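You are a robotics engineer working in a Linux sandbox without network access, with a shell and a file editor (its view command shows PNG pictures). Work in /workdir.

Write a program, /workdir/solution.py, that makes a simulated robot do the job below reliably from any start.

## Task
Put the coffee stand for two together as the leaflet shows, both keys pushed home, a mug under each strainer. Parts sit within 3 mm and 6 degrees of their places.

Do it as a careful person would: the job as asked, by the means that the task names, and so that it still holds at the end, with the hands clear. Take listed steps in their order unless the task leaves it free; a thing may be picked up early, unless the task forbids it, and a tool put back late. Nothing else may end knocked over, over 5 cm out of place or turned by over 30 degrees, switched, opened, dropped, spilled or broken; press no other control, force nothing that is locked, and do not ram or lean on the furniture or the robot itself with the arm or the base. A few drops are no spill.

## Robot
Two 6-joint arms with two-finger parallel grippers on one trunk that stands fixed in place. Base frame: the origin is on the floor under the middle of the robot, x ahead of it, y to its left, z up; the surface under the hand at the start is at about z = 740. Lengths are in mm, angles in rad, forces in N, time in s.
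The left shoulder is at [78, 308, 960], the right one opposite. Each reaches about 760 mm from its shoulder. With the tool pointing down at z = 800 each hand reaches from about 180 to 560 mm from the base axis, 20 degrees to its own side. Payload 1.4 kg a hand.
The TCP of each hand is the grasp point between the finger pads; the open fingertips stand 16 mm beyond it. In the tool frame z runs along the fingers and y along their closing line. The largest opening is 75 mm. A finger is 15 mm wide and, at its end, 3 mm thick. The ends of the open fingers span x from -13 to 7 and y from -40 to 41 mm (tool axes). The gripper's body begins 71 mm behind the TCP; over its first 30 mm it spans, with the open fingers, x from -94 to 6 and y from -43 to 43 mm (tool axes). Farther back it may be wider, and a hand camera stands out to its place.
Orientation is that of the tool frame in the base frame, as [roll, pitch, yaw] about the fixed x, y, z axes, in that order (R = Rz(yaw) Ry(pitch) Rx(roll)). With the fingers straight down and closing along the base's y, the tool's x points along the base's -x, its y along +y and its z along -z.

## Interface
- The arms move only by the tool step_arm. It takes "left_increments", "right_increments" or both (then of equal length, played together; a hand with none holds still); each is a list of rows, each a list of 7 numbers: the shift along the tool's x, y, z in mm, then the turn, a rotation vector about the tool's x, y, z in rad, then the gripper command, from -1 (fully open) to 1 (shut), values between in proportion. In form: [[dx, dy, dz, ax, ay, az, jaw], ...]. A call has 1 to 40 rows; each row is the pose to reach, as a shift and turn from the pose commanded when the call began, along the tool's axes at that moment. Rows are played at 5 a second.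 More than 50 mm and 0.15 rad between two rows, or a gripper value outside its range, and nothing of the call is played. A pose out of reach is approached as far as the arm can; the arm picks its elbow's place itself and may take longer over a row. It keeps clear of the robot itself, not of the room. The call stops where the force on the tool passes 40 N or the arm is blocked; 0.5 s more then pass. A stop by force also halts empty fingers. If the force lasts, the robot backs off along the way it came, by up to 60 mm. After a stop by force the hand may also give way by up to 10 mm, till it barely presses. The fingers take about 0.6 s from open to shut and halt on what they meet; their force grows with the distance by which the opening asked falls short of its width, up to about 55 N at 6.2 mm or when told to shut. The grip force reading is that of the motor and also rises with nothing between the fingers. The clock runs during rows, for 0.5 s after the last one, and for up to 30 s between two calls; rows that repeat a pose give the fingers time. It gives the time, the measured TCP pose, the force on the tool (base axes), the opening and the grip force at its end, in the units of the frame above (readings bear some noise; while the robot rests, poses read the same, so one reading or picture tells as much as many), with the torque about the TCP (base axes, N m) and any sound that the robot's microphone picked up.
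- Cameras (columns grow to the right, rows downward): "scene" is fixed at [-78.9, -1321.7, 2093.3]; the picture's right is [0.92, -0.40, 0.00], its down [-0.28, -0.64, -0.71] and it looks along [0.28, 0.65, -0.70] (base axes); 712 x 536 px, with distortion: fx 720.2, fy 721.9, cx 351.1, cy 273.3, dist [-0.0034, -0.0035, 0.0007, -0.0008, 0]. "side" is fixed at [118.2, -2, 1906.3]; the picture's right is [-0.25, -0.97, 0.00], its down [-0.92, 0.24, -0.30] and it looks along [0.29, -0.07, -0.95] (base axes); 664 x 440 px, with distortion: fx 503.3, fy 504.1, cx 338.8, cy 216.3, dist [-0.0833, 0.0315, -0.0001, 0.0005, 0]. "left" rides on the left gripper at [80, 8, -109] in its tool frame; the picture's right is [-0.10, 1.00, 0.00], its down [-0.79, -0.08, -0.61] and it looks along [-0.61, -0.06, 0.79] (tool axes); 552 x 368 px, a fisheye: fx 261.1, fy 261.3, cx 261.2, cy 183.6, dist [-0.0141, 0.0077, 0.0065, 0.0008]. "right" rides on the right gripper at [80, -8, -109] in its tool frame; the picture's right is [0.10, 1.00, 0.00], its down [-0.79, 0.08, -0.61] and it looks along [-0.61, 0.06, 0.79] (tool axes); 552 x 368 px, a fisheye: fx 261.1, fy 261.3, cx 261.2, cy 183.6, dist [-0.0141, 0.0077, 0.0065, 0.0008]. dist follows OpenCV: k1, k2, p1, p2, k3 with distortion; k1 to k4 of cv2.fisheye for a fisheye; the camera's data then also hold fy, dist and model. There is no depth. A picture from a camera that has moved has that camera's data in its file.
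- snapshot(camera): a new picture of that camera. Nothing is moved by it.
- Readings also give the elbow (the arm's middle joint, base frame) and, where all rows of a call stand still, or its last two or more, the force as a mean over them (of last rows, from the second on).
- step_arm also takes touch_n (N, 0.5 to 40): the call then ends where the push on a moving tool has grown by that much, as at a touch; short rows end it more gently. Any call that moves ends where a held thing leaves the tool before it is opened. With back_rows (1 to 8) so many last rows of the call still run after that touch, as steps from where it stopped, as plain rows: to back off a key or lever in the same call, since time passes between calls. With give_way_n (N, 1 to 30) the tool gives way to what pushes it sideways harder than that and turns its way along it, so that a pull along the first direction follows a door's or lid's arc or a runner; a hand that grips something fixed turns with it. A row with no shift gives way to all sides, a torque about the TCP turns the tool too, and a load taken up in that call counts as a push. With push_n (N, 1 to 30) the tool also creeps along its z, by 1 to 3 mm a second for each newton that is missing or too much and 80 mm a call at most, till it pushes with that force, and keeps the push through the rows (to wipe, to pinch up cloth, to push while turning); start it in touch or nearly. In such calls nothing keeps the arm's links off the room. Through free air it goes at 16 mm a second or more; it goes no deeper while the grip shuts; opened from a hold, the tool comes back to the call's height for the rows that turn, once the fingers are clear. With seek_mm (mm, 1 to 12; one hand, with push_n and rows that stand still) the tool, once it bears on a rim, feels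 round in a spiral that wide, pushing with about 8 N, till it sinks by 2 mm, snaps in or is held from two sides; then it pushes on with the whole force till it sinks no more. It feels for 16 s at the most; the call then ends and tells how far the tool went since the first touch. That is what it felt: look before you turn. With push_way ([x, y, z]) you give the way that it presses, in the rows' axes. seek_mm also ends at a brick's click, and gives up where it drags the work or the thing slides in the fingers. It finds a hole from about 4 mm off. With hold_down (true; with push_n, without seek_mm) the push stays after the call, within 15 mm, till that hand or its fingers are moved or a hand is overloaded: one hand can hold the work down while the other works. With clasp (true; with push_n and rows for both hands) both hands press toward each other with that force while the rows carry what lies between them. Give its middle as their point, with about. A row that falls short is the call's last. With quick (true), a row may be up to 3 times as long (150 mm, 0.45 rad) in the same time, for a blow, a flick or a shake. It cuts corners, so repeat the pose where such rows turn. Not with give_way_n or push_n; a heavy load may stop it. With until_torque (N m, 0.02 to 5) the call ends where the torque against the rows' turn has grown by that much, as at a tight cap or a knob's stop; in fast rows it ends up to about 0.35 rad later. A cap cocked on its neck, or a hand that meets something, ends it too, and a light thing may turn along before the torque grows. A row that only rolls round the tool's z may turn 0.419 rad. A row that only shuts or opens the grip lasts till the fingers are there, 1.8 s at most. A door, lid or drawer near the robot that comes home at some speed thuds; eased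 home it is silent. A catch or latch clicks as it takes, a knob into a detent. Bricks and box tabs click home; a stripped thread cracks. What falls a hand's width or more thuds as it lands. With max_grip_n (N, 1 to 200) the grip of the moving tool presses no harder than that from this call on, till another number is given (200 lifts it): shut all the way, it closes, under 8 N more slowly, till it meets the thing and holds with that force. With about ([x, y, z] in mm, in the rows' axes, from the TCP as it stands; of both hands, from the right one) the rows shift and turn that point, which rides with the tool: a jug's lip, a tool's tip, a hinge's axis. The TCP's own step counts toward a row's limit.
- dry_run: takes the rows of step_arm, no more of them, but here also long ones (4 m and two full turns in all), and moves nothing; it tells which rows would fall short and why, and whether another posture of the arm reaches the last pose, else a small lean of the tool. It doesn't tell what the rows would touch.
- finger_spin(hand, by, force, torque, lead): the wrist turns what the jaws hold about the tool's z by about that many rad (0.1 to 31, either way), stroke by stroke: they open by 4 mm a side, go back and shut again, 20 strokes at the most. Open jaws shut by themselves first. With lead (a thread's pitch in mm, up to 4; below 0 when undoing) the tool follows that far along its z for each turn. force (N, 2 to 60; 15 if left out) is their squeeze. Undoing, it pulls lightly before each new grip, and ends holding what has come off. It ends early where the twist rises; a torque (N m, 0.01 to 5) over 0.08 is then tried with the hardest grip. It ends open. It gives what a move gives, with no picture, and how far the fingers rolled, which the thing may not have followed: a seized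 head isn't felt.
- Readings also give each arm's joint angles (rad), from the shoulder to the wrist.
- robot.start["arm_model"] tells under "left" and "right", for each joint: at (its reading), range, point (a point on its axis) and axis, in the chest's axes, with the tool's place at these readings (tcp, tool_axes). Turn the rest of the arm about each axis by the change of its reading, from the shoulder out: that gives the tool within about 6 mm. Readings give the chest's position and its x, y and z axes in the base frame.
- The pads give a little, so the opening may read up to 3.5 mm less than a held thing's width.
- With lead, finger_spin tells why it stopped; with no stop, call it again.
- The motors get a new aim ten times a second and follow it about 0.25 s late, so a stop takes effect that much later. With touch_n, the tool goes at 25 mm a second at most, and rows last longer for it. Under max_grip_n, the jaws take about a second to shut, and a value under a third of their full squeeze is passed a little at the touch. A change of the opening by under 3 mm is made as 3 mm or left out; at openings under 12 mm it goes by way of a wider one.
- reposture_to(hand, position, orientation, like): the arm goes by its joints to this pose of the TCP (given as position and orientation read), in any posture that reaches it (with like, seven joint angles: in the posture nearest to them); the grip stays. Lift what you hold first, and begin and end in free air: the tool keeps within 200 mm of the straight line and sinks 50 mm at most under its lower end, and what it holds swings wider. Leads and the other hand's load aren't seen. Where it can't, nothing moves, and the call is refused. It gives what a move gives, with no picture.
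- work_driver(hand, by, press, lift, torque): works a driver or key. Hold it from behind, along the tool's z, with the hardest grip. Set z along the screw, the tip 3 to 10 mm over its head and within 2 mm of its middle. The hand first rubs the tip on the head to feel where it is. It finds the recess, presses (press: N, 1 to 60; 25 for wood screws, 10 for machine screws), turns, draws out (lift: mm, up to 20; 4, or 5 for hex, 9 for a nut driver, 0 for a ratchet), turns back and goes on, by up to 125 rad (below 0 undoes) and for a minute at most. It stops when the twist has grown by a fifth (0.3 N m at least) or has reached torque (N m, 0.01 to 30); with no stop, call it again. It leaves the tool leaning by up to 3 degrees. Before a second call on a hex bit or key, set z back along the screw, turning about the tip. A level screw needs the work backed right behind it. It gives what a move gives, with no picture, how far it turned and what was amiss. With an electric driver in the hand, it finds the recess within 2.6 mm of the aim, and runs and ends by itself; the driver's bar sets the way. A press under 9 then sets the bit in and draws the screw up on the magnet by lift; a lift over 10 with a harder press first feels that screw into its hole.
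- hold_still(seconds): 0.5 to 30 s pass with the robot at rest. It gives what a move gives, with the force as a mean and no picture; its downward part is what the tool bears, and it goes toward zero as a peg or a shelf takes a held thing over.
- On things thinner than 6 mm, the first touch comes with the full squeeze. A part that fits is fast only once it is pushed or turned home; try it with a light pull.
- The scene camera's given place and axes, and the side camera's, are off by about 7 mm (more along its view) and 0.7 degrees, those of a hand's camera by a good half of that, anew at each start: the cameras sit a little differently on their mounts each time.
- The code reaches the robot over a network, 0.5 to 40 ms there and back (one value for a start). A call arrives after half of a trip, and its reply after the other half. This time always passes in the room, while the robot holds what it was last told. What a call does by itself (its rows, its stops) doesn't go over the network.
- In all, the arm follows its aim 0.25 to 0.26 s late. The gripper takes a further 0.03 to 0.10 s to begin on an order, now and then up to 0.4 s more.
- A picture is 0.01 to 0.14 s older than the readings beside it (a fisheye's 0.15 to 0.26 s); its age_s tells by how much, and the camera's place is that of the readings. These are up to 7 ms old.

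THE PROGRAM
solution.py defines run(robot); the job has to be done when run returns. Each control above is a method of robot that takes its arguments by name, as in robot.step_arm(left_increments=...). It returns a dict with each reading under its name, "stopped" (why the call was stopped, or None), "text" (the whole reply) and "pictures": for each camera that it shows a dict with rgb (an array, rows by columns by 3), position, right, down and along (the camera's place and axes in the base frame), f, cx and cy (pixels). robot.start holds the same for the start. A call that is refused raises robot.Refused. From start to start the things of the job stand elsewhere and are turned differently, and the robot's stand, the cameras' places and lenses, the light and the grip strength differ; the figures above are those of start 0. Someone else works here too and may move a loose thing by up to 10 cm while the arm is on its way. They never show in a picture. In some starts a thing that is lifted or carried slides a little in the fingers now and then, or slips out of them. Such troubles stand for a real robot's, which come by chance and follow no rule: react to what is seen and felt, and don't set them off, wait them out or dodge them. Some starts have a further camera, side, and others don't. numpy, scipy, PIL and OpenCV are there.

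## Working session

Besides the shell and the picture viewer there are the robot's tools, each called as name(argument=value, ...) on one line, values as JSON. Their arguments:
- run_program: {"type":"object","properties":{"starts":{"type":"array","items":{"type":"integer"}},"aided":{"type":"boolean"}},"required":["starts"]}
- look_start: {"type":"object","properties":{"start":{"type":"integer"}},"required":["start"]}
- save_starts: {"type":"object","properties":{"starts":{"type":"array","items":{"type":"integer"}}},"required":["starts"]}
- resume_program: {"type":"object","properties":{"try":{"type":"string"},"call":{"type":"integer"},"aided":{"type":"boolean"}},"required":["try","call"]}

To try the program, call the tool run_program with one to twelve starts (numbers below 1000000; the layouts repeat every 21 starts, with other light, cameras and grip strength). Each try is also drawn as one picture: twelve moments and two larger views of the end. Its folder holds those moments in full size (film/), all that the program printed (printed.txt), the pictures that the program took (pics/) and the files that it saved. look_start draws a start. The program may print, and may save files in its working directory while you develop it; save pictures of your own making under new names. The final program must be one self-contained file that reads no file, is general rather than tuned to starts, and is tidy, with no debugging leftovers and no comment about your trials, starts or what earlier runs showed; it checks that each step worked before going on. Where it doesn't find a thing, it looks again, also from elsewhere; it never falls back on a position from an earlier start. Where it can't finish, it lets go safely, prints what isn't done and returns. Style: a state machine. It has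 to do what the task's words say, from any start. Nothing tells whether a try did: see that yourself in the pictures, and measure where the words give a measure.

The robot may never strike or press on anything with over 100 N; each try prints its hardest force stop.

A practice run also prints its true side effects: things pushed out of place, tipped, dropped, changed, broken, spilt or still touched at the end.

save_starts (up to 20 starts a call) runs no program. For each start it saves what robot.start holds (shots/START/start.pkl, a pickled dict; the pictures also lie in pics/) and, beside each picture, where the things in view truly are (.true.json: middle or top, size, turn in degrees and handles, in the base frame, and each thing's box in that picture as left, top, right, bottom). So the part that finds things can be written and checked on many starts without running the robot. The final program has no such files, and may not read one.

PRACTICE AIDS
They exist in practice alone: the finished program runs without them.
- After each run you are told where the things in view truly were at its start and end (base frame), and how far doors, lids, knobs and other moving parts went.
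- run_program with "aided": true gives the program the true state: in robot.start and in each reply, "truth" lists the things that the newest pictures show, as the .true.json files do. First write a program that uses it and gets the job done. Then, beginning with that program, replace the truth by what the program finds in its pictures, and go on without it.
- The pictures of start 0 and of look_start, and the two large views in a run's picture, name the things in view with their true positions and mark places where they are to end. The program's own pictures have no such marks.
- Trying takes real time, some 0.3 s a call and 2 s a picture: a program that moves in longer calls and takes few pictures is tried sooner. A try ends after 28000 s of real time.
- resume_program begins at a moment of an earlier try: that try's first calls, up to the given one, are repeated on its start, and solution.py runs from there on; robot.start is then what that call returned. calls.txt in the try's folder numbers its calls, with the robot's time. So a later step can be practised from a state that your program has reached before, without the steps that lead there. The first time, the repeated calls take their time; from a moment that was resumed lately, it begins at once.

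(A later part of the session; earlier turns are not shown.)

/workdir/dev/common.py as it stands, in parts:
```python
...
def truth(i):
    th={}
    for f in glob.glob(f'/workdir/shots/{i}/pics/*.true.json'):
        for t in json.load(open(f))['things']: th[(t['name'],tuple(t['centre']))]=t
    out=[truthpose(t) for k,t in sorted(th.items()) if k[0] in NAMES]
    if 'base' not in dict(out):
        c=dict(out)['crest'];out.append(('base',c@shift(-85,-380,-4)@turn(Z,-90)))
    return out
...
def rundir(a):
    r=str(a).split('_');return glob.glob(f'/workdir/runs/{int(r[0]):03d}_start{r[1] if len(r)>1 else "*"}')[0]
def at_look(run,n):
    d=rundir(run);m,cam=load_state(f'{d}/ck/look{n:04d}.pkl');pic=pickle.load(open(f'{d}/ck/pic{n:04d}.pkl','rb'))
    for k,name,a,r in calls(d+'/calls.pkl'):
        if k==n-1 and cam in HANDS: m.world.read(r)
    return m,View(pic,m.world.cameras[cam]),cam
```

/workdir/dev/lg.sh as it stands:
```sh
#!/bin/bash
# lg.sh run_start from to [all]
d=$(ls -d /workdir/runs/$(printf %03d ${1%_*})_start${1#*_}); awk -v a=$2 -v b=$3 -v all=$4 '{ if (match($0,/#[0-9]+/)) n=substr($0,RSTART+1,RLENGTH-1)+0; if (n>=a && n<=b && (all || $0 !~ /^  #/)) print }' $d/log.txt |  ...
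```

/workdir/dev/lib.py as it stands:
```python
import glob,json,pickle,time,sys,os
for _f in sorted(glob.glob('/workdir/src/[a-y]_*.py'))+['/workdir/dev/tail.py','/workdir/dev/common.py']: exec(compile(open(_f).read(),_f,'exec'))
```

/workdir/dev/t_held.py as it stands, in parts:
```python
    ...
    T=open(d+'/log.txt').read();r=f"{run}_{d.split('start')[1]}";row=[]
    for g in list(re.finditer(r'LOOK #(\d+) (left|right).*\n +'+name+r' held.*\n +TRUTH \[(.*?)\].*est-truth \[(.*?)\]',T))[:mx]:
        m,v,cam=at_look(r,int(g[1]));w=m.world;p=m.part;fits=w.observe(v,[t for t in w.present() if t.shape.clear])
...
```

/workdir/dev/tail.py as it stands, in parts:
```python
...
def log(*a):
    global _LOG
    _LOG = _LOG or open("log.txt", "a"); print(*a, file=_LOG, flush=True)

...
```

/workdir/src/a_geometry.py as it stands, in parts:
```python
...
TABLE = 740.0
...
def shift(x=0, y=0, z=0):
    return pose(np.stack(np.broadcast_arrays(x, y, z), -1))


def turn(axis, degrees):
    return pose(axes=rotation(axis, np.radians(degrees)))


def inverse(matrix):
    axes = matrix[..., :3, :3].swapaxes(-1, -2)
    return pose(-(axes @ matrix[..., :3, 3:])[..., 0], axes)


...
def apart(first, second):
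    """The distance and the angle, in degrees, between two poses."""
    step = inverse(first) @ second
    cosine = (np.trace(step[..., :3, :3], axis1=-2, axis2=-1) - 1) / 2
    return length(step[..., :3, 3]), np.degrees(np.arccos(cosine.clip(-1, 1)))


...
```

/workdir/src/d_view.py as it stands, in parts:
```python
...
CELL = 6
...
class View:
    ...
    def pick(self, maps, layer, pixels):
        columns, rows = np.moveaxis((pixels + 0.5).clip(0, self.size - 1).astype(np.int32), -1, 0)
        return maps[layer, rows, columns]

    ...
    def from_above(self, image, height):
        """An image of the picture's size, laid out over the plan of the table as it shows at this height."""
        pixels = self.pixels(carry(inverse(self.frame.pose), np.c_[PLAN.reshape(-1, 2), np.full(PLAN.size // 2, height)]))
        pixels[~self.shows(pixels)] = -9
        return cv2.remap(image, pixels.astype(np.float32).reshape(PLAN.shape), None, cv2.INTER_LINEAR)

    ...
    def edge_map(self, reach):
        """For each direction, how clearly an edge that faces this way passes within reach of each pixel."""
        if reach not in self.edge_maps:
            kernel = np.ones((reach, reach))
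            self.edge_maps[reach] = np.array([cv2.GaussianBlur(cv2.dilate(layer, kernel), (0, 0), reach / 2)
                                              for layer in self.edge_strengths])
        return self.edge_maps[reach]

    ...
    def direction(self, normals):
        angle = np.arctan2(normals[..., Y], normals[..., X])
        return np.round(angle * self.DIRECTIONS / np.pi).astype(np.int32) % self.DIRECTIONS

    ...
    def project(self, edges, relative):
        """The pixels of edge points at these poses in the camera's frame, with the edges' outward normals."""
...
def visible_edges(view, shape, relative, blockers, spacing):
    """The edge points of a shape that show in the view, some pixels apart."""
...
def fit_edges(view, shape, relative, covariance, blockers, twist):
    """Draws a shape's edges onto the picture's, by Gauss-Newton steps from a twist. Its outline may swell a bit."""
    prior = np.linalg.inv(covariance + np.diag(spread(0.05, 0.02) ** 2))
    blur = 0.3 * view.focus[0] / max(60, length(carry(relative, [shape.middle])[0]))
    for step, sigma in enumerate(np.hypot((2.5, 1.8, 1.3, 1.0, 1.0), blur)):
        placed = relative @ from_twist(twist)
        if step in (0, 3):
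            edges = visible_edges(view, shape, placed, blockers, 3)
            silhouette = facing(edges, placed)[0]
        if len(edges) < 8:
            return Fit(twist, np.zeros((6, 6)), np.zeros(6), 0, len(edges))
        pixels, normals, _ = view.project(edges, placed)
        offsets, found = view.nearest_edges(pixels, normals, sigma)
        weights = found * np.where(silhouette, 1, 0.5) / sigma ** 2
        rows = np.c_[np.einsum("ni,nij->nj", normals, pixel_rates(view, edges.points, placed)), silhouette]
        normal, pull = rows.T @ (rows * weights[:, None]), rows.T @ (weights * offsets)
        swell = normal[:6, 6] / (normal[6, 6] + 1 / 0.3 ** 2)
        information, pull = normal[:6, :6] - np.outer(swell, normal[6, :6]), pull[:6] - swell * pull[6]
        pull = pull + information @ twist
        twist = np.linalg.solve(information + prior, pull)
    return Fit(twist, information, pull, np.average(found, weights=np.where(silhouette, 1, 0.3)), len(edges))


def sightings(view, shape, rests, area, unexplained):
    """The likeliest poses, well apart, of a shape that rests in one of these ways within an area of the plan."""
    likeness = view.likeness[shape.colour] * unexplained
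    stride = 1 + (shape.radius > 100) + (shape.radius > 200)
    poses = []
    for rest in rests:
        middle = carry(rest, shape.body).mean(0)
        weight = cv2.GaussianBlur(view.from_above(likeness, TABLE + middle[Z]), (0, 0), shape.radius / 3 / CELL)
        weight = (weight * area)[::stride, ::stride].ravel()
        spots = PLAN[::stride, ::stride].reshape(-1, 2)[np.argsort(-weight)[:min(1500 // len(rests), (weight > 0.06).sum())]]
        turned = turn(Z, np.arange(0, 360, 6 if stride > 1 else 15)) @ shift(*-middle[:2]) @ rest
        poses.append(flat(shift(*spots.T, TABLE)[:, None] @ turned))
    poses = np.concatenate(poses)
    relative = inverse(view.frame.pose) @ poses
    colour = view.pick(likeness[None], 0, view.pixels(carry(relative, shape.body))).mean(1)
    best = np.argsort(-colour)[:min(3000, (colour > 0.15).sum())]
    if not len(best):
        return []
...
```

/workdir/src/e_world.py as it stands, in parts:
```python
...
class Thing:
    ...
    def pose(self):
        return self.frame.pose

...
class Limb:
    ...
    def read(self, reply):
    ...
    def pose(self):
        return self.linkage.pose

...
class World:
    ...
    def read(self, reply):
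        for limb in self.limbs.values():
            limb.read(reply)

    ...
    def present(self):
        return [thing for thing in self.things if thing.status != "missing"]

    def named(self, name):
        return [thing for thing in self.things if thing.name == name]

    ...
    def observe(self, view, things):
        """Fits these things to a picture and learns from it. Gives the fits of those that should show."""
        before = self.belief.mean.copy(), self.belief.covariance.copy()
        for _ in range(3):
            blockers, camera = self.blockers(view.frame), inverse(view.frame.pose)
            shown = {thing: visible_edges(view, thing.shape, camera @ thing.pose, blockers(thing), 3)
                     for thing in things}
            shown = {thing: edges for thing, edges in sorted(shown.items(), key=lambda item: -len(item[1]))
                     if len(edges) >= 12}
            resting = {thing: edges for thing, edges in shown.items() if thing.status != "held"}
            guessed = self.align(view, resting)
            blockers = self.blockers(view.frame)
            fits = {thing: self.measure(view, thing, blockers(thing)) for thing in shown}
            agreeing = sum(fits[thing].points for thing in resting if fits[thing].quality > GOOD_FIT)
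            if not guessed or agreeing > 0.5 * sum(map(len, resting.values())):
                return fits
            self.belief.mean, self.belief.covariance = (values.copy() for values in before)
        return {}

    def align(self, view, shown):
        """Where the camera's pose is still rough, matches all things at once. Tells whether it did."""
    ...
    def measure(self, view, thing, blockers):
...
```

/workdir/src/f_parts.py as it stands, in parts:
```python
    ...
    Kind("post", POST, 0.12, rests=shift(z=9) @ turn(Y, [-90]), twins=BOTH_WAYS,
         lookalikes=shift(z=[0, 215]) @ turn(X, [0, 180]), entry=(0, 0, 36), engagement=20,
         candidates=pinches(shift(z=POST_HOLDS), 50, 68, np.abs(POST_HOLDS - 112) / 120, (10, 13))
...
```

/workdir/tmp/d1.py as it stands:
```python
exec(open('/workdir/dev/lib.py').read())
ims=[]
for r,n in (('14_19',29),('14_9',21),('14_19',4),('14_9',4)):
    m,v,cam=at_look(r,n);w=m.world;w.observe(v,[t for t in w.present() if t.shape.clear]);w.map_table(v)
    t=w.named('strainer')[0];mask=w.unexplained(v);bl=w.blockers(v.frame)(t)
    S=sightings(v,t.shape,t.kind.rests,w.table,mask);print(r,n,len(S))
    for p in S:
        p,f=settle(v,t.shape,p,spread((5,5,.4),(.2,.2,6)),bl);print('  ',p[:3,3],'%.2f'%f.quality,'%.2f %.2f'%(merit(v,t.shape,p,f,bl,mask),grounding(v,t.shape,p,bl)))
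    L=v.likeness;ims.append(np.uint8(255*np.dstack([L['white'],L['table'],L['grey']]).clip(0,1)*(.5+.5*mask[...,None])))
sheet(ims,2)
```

```bash
cd /workdir; grep -B2 -A1 -E "held thing left|thud|arm was blocked|out of reach" runs/01[34]_*/log.txt | sed -E 's/ +/ /g; s/runs\///; s/\/log.txt//; s/(left|right) joints allow[^]]*\]//' | cut -c1-200; for s in 12; do W=200 dev/lg.sh 14_12 362 420 | grep -v "in base" | head -30; done
```

```text
014_start1- #1120 1313.5 l n2 d[ -5.2 1.4 -16.9] p[443.6 227. 879.9] F[-4.4 -4. 0.6] g68.4 0.0 
014_start1- #1121 1314.2 l n2 d[ -5.8 2.5 -16.8] p[445.2 228.6 882.3] F[-1.1 -1. 0.5] g68.4 0.0 
014_start1:!! None | left hand out of reach, approached as far as the arm can: row 1 (row 1: joint 6 at its end (1 is at the shoulder); short by 7.0 mm and 0.017 rad) 
014_start1-TROUBLE the left arm was stopped
--
014_start12-STATE #59 t=114 real=181 bring dish
014_start12- #60 116.8 r n10 d[-116.7 -148.7 -41.2] p[ 366.3 -100.8 826.9] F[ 2.5 2.4 -0.1] g0.0 39.6 
014_start12:!! stopped in row 8 (right hand): the held thing left the tool; the commanded pose is now the measured one |  stopped in row 8 (right hand): the held thing left the tool; the commanded pos
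014_start12-TROUBLE the right arm was stopped
--
014_start12- #606 710.5 r n2 d[0. 0. 0.] p[ 289. -721.7 775.6] F[ 0.4 -0.6 0.1] g54.7 52.0 
014_start12- #607 711.9 r n3 d[0. 0. 0.] p[ 287.9 -720.5 774.4] F[-1.1 0.8 0.3] g72.7 0.0 
014_start12:!! None |  heard: thud, thud
014_start12- #608 712.6 r n1 d[-0.3 -0. -5.8] p[ 288.9 -716. 774.6] F[-0.8 -1. -0.2] g72.7 0.0 
--
014_start14-STATE #59 t=110 real=165 set_down dish
014_start14- #60 114.4 r n16 d[ 179.7 -137.5 -94.5] p[ 306.1 -165.1 845.3] F[ 0.5 -0.2 -0.5] g0.0 38.8 
014_start14:!! stopped in row 6 (right hand): the held thing left the tool; the commanded pose is now the measured one |  stopped in row 6 (right hand): the held thing left the tool; the commanded pos
014_start14-TROUBLE the right arm was stopped
--
014_start14- #1611 1901.4 r n1 d[ -0.9 -0.5 -10.4] p[ 436.9 -120.8 998.1] F[1.5 0.6 2.6] g65.4 0.1 
014_start14- #1612 1902.2 r n1 d[ -3.9 1.9 -12.3] p[ 418. -128.7 994.4] F[-1.8 -1.2 -1.5] g65.7 0.1 
014_start14:!! None |  heard: thud
014_start14- #1613 1903.1 r n2 d[-15.8 7.6 -12.6] p[ 426.2 -123. 1012.6] F[ 2.1 1.1 -0.3] g65.7 0.2 
--
014_start2- #1093 1400.1 l n1 d[ 4.1 0.2 -0.4] p[ 492.9 -123.7 980.4] F[-1.2 -0.6 14.5] g49.4 52.8 
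014_start2- #1094 1401.3 l n1 d[ 4.1 0.1 -0.3] p[ 491.3 -127.4 990.2] F[-0.4 0. 0.1] g49.4 52.4 
014_start2:!! stopped in row 1 (left hand): the arm was blocked; the commanded pose is now the measured one |  stops so far: 1 stopped in row 1 (left hand): the arm was blocked; the commanded pose is 
014_start2-TROUBLE the left arm was stopped
--
014_start4- #453 531.2 l n1 d[-1.2 -0.9 -6.3] p[441.9 -95.8 864.9] F[ 0. -0.6 -2.2] g68.3 0.1 
014_start4- #454 531.9 l n1 d[-3.5 -0.7 -5.8] p[441.8 -95.8 864.7] F[ 1.2 -0.4 -1.4] g68.3 0.0 
014_start4:!! None | left hand out of reach, approached as far as the arm can: row 1 (row 1: joint 4 at its end (1 is at the shoulder); short by 8.0 mm and 0.017 rad) 
014_start4-TROUBLE the left arm was stopped
--
014_start4- #907 1053.8 r n2 d[3.9 2.2 1.9] p[ 443.6 -388.6 997.2] F[-3.7 0. 3.1] g65.7 0.3 
014_start4- #908 1054.7 r n2 d[3.8 2.5 1.5] p[ 435.8 -381.2 982.1] F[ 3.7 -1.8 3.7] g65.7 0.0 
014_start4:!! None |  heard: thud
014_start4- #909 1055.7 r n2 d[-6.5 -2.2 -4.7] p[ 436.7 -382.2 982.3] F[-5.3 1.9 -3.1] g65.7 0.0 
LOOK #362 right 3.0s boa:0.75/340 mug:0.61/294 bas:0.78/180 dis:0.55/123 lea:0.60/91 pos:0.70/82 key:0.72/39 key:0.71/40 pos:0.81/22 cre:0.71/12 | 
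 TRUTH [-56. -10. 63.] yaw -83.0 tilt 2 est-truth [-0.3 0.2 1.5] base [445.0, 0.0] -90.0
STATE #362 t=429 real=541 release mug
STATE #369 t=436 real=546 check mug
LOOK #371 right 1.8s boa:0.71/346 mug:0.63/231 bas:0.81/135 lea:0.64/114 dis:0.72/98 pos:0.70/94 pos:0.66/85 cre:0.87/38 key:0.73/35 key:0.73/35 | 
 TRUTH [-56. -9. 63.] yaw -83.0 tilt 0 est-truth [-1.2 -0.4 0.8] base [445.0, 0.0] -90.0
LOOK #377 left 2.2s boa:0.69/322 mug:0.53/215 bas:0.73/216 dis:0.59/85 lea:0.63/91 dis:0.60/87 str:0.76/55 str:0.62/51 mug:0.90/40 | 
 TRUTH [-56. -9. 63.] yaw -83.0 tilt 0 est-truth [-1.9 -0.3 0.5] base [445.0, 0.0] -90.0
LOOK #381 left 1.5s boa:0.70/448 mug:0.47/220 bas:0.78/206 pos:0.68/182 pos:0.67/158 lea:0.46/142 dis:0.83/93 dis:0.71/80 key:0.78/45 cre:0.85/37 key:0.80/37 | 
 TRUTH [-56. -9. 63.] yaw -83.0 tilt 0 est-truth [-1.5 -0.3 0.3] base [445.0, 0.0] -90.0
LOOK #385 left 1.8s boa:0.62/303 bas:0.76/236 mug:0.52/207 dis:0.67/112 dis:0.65/98 mug:0.85/77 lea:0.73/15 | 
 TRUTH [-56. -9. 63.] yaw -83.0 tilt 0 est-truth [-1.7 -0.3 0.2] base [445.0, 0.0] -90.0
TROUBLE the mug sits badly
STATE #385 t=465 real=571 recover mug
STATE #385 t=465 real=571 choose mug
LOOK #388 side 1.2s boa:0.72/272 lea:0.81/233 bas:0.78/153 pos:0.70/82 pos:0.66/78 str:0.80/77 str:0.86/61 mug:0.75/57 mug:0.78/53 dis:0.76/40 cre:0.84/32 dis:0.69/23 key:0.73/23 key:0.82/20 | 
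 TRUTH [-56. -9. 63.] yaw -83.0 tilt 0 est-truth [-1.7 -0.3 0.2] base [445.0, 0.0] -90.0
STATE #388 t=473 real=577 locate mug
LOOK #391 left 2.6s boa:0.74/492 bas:0.76/250 mug:0.62/214 pos:0.67/189 lea:0.57/155 pos:0.74/129 dis:0.51/84 dis:0.80/57 key:0.81/55 mug:0.88/52 key:0.79/41 | 
 TRUTH [-56. -9. 63.] yaw -83.0 tilt 0 est-truth [-0.6 -0.4 0.4] base [445.0, 0.0] -90.0
STATE #391 t=478 real=582 choose mug
LOOK #393 side 1.1s boa:0.71/272 lea:0.82/233 bas:0.78/153 pos:0.70/82 pos:0.65/78 str:0.81/77 str:0.87/61 mug:0.69/57 mug:0.78/53 dis:0.76/40 cre:0.83/32 dis:0.70/23 key:0.77/23 key:0.84/20 | 
 TRUTH [-56. -9. 63.] yaw -83.0 tilt 0 est-truth [-0.5 -0.4 0.5] base [445.0, 0.0] -90.0
PLAN mug 0.6s right w55 tcp[1. 0.6 37.] z[-0.56 -0.32 -0.77] > seat [441.5 60.2 772.3] cost 1.5
STATE #393 t=482 real=586 fetch mug
LOOK #396 right 1.7s boa:0.74/385 bas:0.71/257 mug:0.51/236 dis:0.78/132 lea:0.35/121 pos:0.74/118 pos:0.82/95 dis:0.81/75 key:0.72/42 cre:0.75/30 | 
 TRUTH [-56. -9. 63.] yaw -83.0 tilt 0 est-truth [-0.2 -0.5 0.8] base [445.0, 0.0] -90.0
STATE #408 t=498 real=600 carry mug
LOOK #410 right 2.8s boa:0.72/381 mug:0.59/252 bas:0.70/253 dis:0.75/129 dis:0.82/103 lea:0.43/100 pos:0.77/92 pos:0.83/85 key:0.74/45 cre:0.79/41 | 
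 TRUTH [-55. -11. 85.] yaw -86.0 tilt 0 est-truth [-0.5 1.1 2.1] base [445.0, 0.0] -90.0
```

```bash
cd /workdir; grep -c "held thing left" runs/0{08,09,10,11,12,13}*/log.txt; W=220 dev/lg.sh 14_12 52 66 all | head -24;  W=220 dev/lg.sh 14_14 56 70 | head -20; cat runs/014_start12/printed.txt | head; ls runs/014_start12
```

```text
runs/008_start12/log.txt:0
runs/009_start12/log.txt:0
runs/010_start12/log.txt:0
runs/011_start12/log.txt:0
runs/012_start12/log.txt:0
runs/013_start0/log.txt:0
runs/013_start11/log.txt:0
runs/013_start3/log.txt:0
runs/013_start6/log.txt:0
 #52 109.0 r n1 d[-0.5 -0.3 6.4] p[290.9 -174.8 771.3] F[0.5 -0.6 0.9] g74.9 0.2 
 #53 109.7 r n1 d[-0.2 -0.6 6.8] p[291.9 -174.3 764.3] F[-0.5 0.3 1.5] g74.9 0.0 
 #54 111.0 r n3 d[0. 0. 0.] p[291.2 -174.7 764.2] F[-0.4 0.1 0.6] g69.1 51.9 
 #55 111.8 r n1 d[0.3 0.2 -7.9] p[289.1 -176.1 768.3] F[0. -0.2 -2.] g69.1 51.5 
 #56 112.6 r n1 d[-0.5 -1. -10.7] p[291.7 -173.9 779.9] F[4.4 2.5 -2.7] g69.1 52.1 
 #57 113.3 r n1 d[1. 0.6 -8.1] p[290.6 -175.1 787.5] F[0.4 0.1 -1.8] g69.1 52.1 
STATE #57 t=113 real=179 carry dish
 #58 114.1 r n1 d[0. 0. 0.] p[290.6 -175.3 787.4] F[-0.1 -0.3 -1.7] g69.1 52.2 
LOOK #59 right 2.1s dis:0.72/248 bas:0.59/247 boa:0.73/228 dis:0.61/85 lea:0.56/28 key:0.67/22 pos:0.52/16 | 
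 dish held in base [167.3 -157.9 24.3 -1.6 0.6 27.9] sd [0.46 0.48 0.72 0.44 0.45 1.58] off grasp [-1.7 0.6 0.9 1.7 0. -0.]
 TRUTH [166. -157. 31.] yaw 58.0 tilt 0 est-truth [1.3 -0.6 1.3] base [445.0, 0.0] -90.0
PLAN dish 0.1s right w70 tcp[-0.5 -0.4 24.1] z[0.01 0.03 -1.] > seat [441.9 -51.5 768.7] cost 2.0
STATE #59 t=114 real=181 bring dish
 #60 116.8 r n10 d[-116.7 -148.7 -41.2] p[366.3 -100.8 826.9] F[2.5 2.4 -0.1] g0.0 39.6 
!! stopped in row 8 (right hand): the held thing left the tool; the commanded pose is now the measured one | right joints allow a turn about the tool's z of: [3.665, -0.524] stopped in row 8 (right hand): the held thing 
TROUBLE the right arm was stopped
STATE #60 t=117 real=183 recover dish
STATE #60 t=117 real=183 choose dish
 #61 120.4 r n15 d[218.2 137.9 -87.] p[366.5 -349.1 935.4] F[3.5 1.3 -0.9] g0.0 39.6 
 #62 124.0 r n15 d[201.4 -22.1 -81.5] p[208.7 -481.6 1010.8] F[1.2 -2.8 1.] g0.0 39.9 
LOOK #63 side 3.5s boa:0.71/271 lea:0.81/233 bas:0.75/172 pos:0.71/82 pos:0.66/78 str:0.81/78 mug:0.75/62 str:0.86/60 mug:0.77/54 dis:0.71/54 cre:0.84/32 key:0.76/23 key:0.79/20 | dish:missing>loose
 dish loose in base [119.9 -129.5 -0.6 -0.1 -0. 75.6] sd [0.78 0.76 0.54 0.21 0.22 5.77]
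 TRUTH [118. -128. 8.] yaw 89.0 tilt 0 est-truth [1.9 -1.5 -0.6] base [445.0, 0.0] -90.0
STATE #63 t=124 real=191 locate dish
STATE #57 t=109 real=157 carry dish
LOOK #59 right 4.1s dis:0.73/248 boa:0.75/230 bas:0.62/219 lea:0.89/82 mug:0.51/30 | 
 dish held in base [132. -202.7 26.1 -1.8 3.3 161.8] sd [0.54 0.53 0.76 0.42 0.43 1.59] off grasp [-1.4 0.9 2.9 1.8 -1.6 -0.3]
 TRUTH [130. -201. 31.] yaw 4.0 tilt 0 est-truth [1.9 -1.3 3.1] base [445.0, 0.0] -90.0
PLAN dish 4.2s right w70 tcp[-0.1 0.9 22.1] z[0.03 -0.03 -1.] > stop [210. -568. 740.] cost 5.9
STATE #59 t=110 real=165 set_down dish
!! stopped in row 6 (right hand): the held thing left the tool; the commanded pose is now the measured one | right joints allow a turn about the tool's z of: [2.443, -1.92] stopped in row 6 (right hand): the held thing l
TROUBLE the right arm was stopped
STATE #60 t=114 real=170 recover dish
STATE #60 t=114 real=170 choose dish
LOOK #62 side 4.8s boa:0.69/254 bas:0.76/208 lea:0.92/208 pos:0.62/95 pos:0.67/89 str:0.82/69 str:0.72/62 mug:0.76/58 dis:0.74/49 mug:0.78/46 cre:0.80/24 key:0.84/22 key:0.84/21 | dish:missing>loose
 dish loose in base [153.8 -150.3 -0.2 -0.1 -0.1 -44.8] sd [0.81 0.86 0.59 0.22 0.22 5.78]
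 TRUTH [153. -150. 8.] yaw -33.0 tilt 0 est-truth [0.8 -0.3 -0.2] base [445.0, 0.0] -90.0
STATE #62 t=119 real=177 locate dish
LOOK #67 right 2.8s bas:0.55/324 dis:0.73/240 boa:0.82/112 pos:0.86/44 key:0.83/31 lea:0.87/27 pos:0.71/27 | 
 dish loose in base [155.2 -150. 0.7 -0.2 -0.1 -44.6] sd [0.38 0.45 0.49 0.2 0.19 0.36]
 TRUTH [153. -150. 8.] yaw -33.0 tilt 0 est-truth [2.2 -0. 0.7] base [445.0, 0.0] -90.0
STATE #67 t=129 real=187 choose dish
LOOK #70 side 1.2s boa:0.68/254 bas:0.76/208 lea:0.92/208 pos:0.62/94 pos:0.67/89 str:0.82/72 str:0.72/62 mug:0.75/58 dis:0.74/49 mug:0.79/46 dis:0.79/40 cre:0.82/27 key:0.85/22 key:0.84/21 | 
 dish loose in base [155.1 -150. 0.6 -0.2 -0.1 -44.6] sd [0.35 0.42 0.49 0.2 0.19 0.36]
Trouble: the right arm was stopped
Trouble: the mug sits badly
Trouble: the mug sits badly
Trouble: the mug isn't where it was
Not found: mug
Not done: mug, post, post, board, key, key, crest, strainer, strainer
calls.pkl
calls.txt
ck
film
film.png
log.txt
ov
pics
printed.txt
solution.py
```

```bash
cd /workdir; export OMP_NUM_THREADS=1; cat > dev/ed.py <<'E'
def sub(f,old,new,n=1):
    f='/workdir/src/'+[x for x in __import__('os').listdir('/workdir/src') if x.startswith(f)][0];s=open(f).read()
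    assert s.count(old)>=1,('missing',f,old[:70]);assert n==0 or s.count(old)==n,('many',f,s.count(old),old[:70]);open(f,'w').write(s.replace(old,new))
def cut(f,a,b,new):
    f='/workdir/src/'+[x for x in __import__('os').listdir('/workdir/src') if x.startswith(f)][0];s=open(f).read()
    assert s.count(a)==1,('start',s.count(a),a);i=s.index(a);j=s.index(b,i+1) if b else len(s);open(f,'w').write(s[:i]+new+s[j:])
E
python3 - <<'E'
exec(open('/workdir/dev/ed.py').read())
sub('d',"swell = normal[:6, 6] / (normal[6, 6] + 1 / 0.3 ** 2)","swell = normal[:6, 6] / (normal[6, 6] + 1 / (0.3 ** 2 + 2 * blur ** 2))")
sub('d',"""        weight = cv2.GaussianBlur(view.from_above(likeness, TABLE + middle[Z]), (0, 0), shape.radius / 3 / CELL)
        weight = (weight * area)[::stride, ::stride].ravel()
""","""        weight = cv2.morphologyEx(view.from_above(likeness, TABLE + middle[Z]), cv2.MORPH_TOPHAT, too_wide)
        weight = (cv2.GaussianBlur(weight, (0, 0), shape.radius / 3 / CELL) * area)[::stride, ::stride].ravel()
""")
sub('d',"""    poses = []
    for rest in rests:""","""    too_wide, poses = np.ones([int(np.median(np.ptp(shape.solids[0], axis=0)) / CELL) + 5] * 2), []
    for rest in rests:""")
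sub('e',"""            self.belief.mean, self.belief.covariance = (values.copy() for values in before)
        return {}
""","""            self.belief.mean, self.belief.covariance = (values.copy() for values in before)
        blockers = self.blockers(view.frame)
        return {thing: self.measure(view, thing, blockers(thing)) for thing in shown if thing not in resting}
""")
sub('f',"lookalikes=shift(z=[0, 215]) @ turn(X, [0, 180])","lookalikes=shift(z=[0, 215, 234]) @ turn(X, [0, 180, 180])")
E
python3 tmp/d1.py | grep -v " 0.[012]. 0...* " ; cat > tmp/d2.py <<'E'
exec(open('/workdir/dev/lib.py').read())
import re
for s in (1,2,4,7,8,9,10,13,14,16,19):
    r=f'14_{s}';T=open(rundir(r)+'/log.txt').read();tr=[p for k,p in truth(s) if k=='post'];row=[]
    for g in re.finditer(r'LOOK #(\d+) (left|right).*',T):
        if int(g[1])>50 or 'pos:' not in g[0]: continue
        m,v,cam=at_look(r,int(g[1]));w=m.world;fits=w.observe(v,[t for t in w.present() if t.shape.clear])
        for j,t in enumerate(w.named('post')):
            if t not in fits or fits[t].points<40 or fits[t].quality<.45: continue
            ok=min(tr,key=lambda p:apart(p@shift(z=117),t.pose@shift(z=117))[0])[:3,2]@t.pose[:3,2]>0
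            bl=w.blockers(v.frame)(t);S=[]
            for placed in inverse(v.frame.pose)@t.pose@t.kind.lookalikes:
                e=visible_edges(v,t.shape,placed,bl,.3);px,nr,st=v.project(e,placed);S.append(st@(v.pick(v.edge_map(3),v.direction(nr),px)-.4))
            row.append(f"{'ab'[j]}{'' if ok else '!'}{fits[t].points}:{S[0]-S[1]:.0f}/{S[0]-S[2]:.0f}")
    print(s,' '.join(row),flush=True)
E
python3 tmp/d2.py
```

```text
14_19 29 8
   [ 508.75 -426.75  766.38] 0.62 0.59 1.00
   [ 508.61 -426.74  766.42] 0.62 0.60 1.00
   [ 508.73 -426.67  766.39] 0.73 0.72 1.00
   [ 508.8  -426.66  766.4 ] 0.71 0.70 1.00
14_9 21 8
14_19 4 8
   [ 508.59 -423.5   767.  ] 0.74 0.74 1.00
   [ 508.56 -423.58  766.98] 0.84 0.84 1.00
   [ 411.49 -422.49  767.  ] 0.78 0.78 1.00
   [ 508.63 -423.39  766.97] 0.76 0.76 1.00
   [ 411.75 -422.59  766.98] 0.84 0.84 1.00
   [ 411.21 -422.48  767.01] 0.82 0.82 1.00
   [ 411.99 -423.15  766.99] 0.73 0.73 1.00
   [ 508.57 -423.36  767.01] 0.75 0.75 1.00
14_9 4 8
   [ 405.97 -369.78  767.02] 0.72 0.72 1.00
   [ 405.66 -369.6   767.01] 0.79 0.79 1.00
   [ 405.97 -370.    767.  ] 0.74 0.74 1.00
   [ 501.56 -369.65  767.01] 0.71 0.71 1.00
   [ 501.63 -369.51  766.98] 0.76 0.76 1.00
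   [ 501.92 -370.06  767.  ] 0.75 0.75 1.00
   [ 406.05 -370.09  766.99] 0.75 0.75 1.00
   [ 405.96 -369.76  766.99] 0.71 0.71 1.00
1 a77:34/37 b149:45/51 a123:50/53 b107:34/49 a46:37/36 b118:33/36 a169:57/54 b145:40/39
2 a144:61/68 b!139:25/-39 a133:42/54 b!83:14/-34 b!104:20/-17 a230:86/88 b!280:33/-67 a160:57/59 b!184:22/-76 a109:41/41 b!211:35/-92 a44:19/2 b!128:15/-14
4 a128:47/54 b53:19/33 a106:40/53 b157:36/60 a147:38/30 b69:20/32 a131:18/10 b180:49/56 a197:38/38 b180:41/54 a244:86/83 b169:60/35 b168:42/41
7 a174:20/56 b155:46/39 a166:55/37 a89:33/44 b184:28/62 a64:30/41
8 a96:36/41 b126:45/50 a173:58/66 b85:30/45 a110:37/29 b108:21/17 a120:38/26 b102:35/15 a145:36/25 b223:80/83
9 a152:62/64 b185:64/74 a158:66/74 b178:53/49 a52:0/-2 a47:21/8 b93:40/46 a149:62/68 b126:42/64 a135:29/30 b142:23/70
10 a144:43/43 b133:49/55 a98:32/46 b111:36/51 a134:27/33 b83:35/30 a91:33/24 a108:41/45 b188:72/93
13 a161:48/56 b51:29/23 a101:36/54 b128:43/46 a53:20/-6 b71:26/3 a98:50/47 a118:27/18 b94:22/16 a157:55/66 b110:25/32
14 a178:51/61 b117:41/39 a181:56/67 b90:30/36 a230:71/80 b177:62/23 b57:21/15 a190:60/72 b149:45/46 b80:31/37
16 a121:48/39 b119:38/34 a151:51/42 b87:29/31 a56:21/11 b57:23/14 a234:78/79 b192:63/38 a90:35/7 b105:32/8 a86:18/10 b145:30/40 b70:39/43
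19 a128:40/40 b153:47/62 a120:43/48 b112:38/54 b42:12/-0 b107:36/49 a62:16/5 b65:22/17
```

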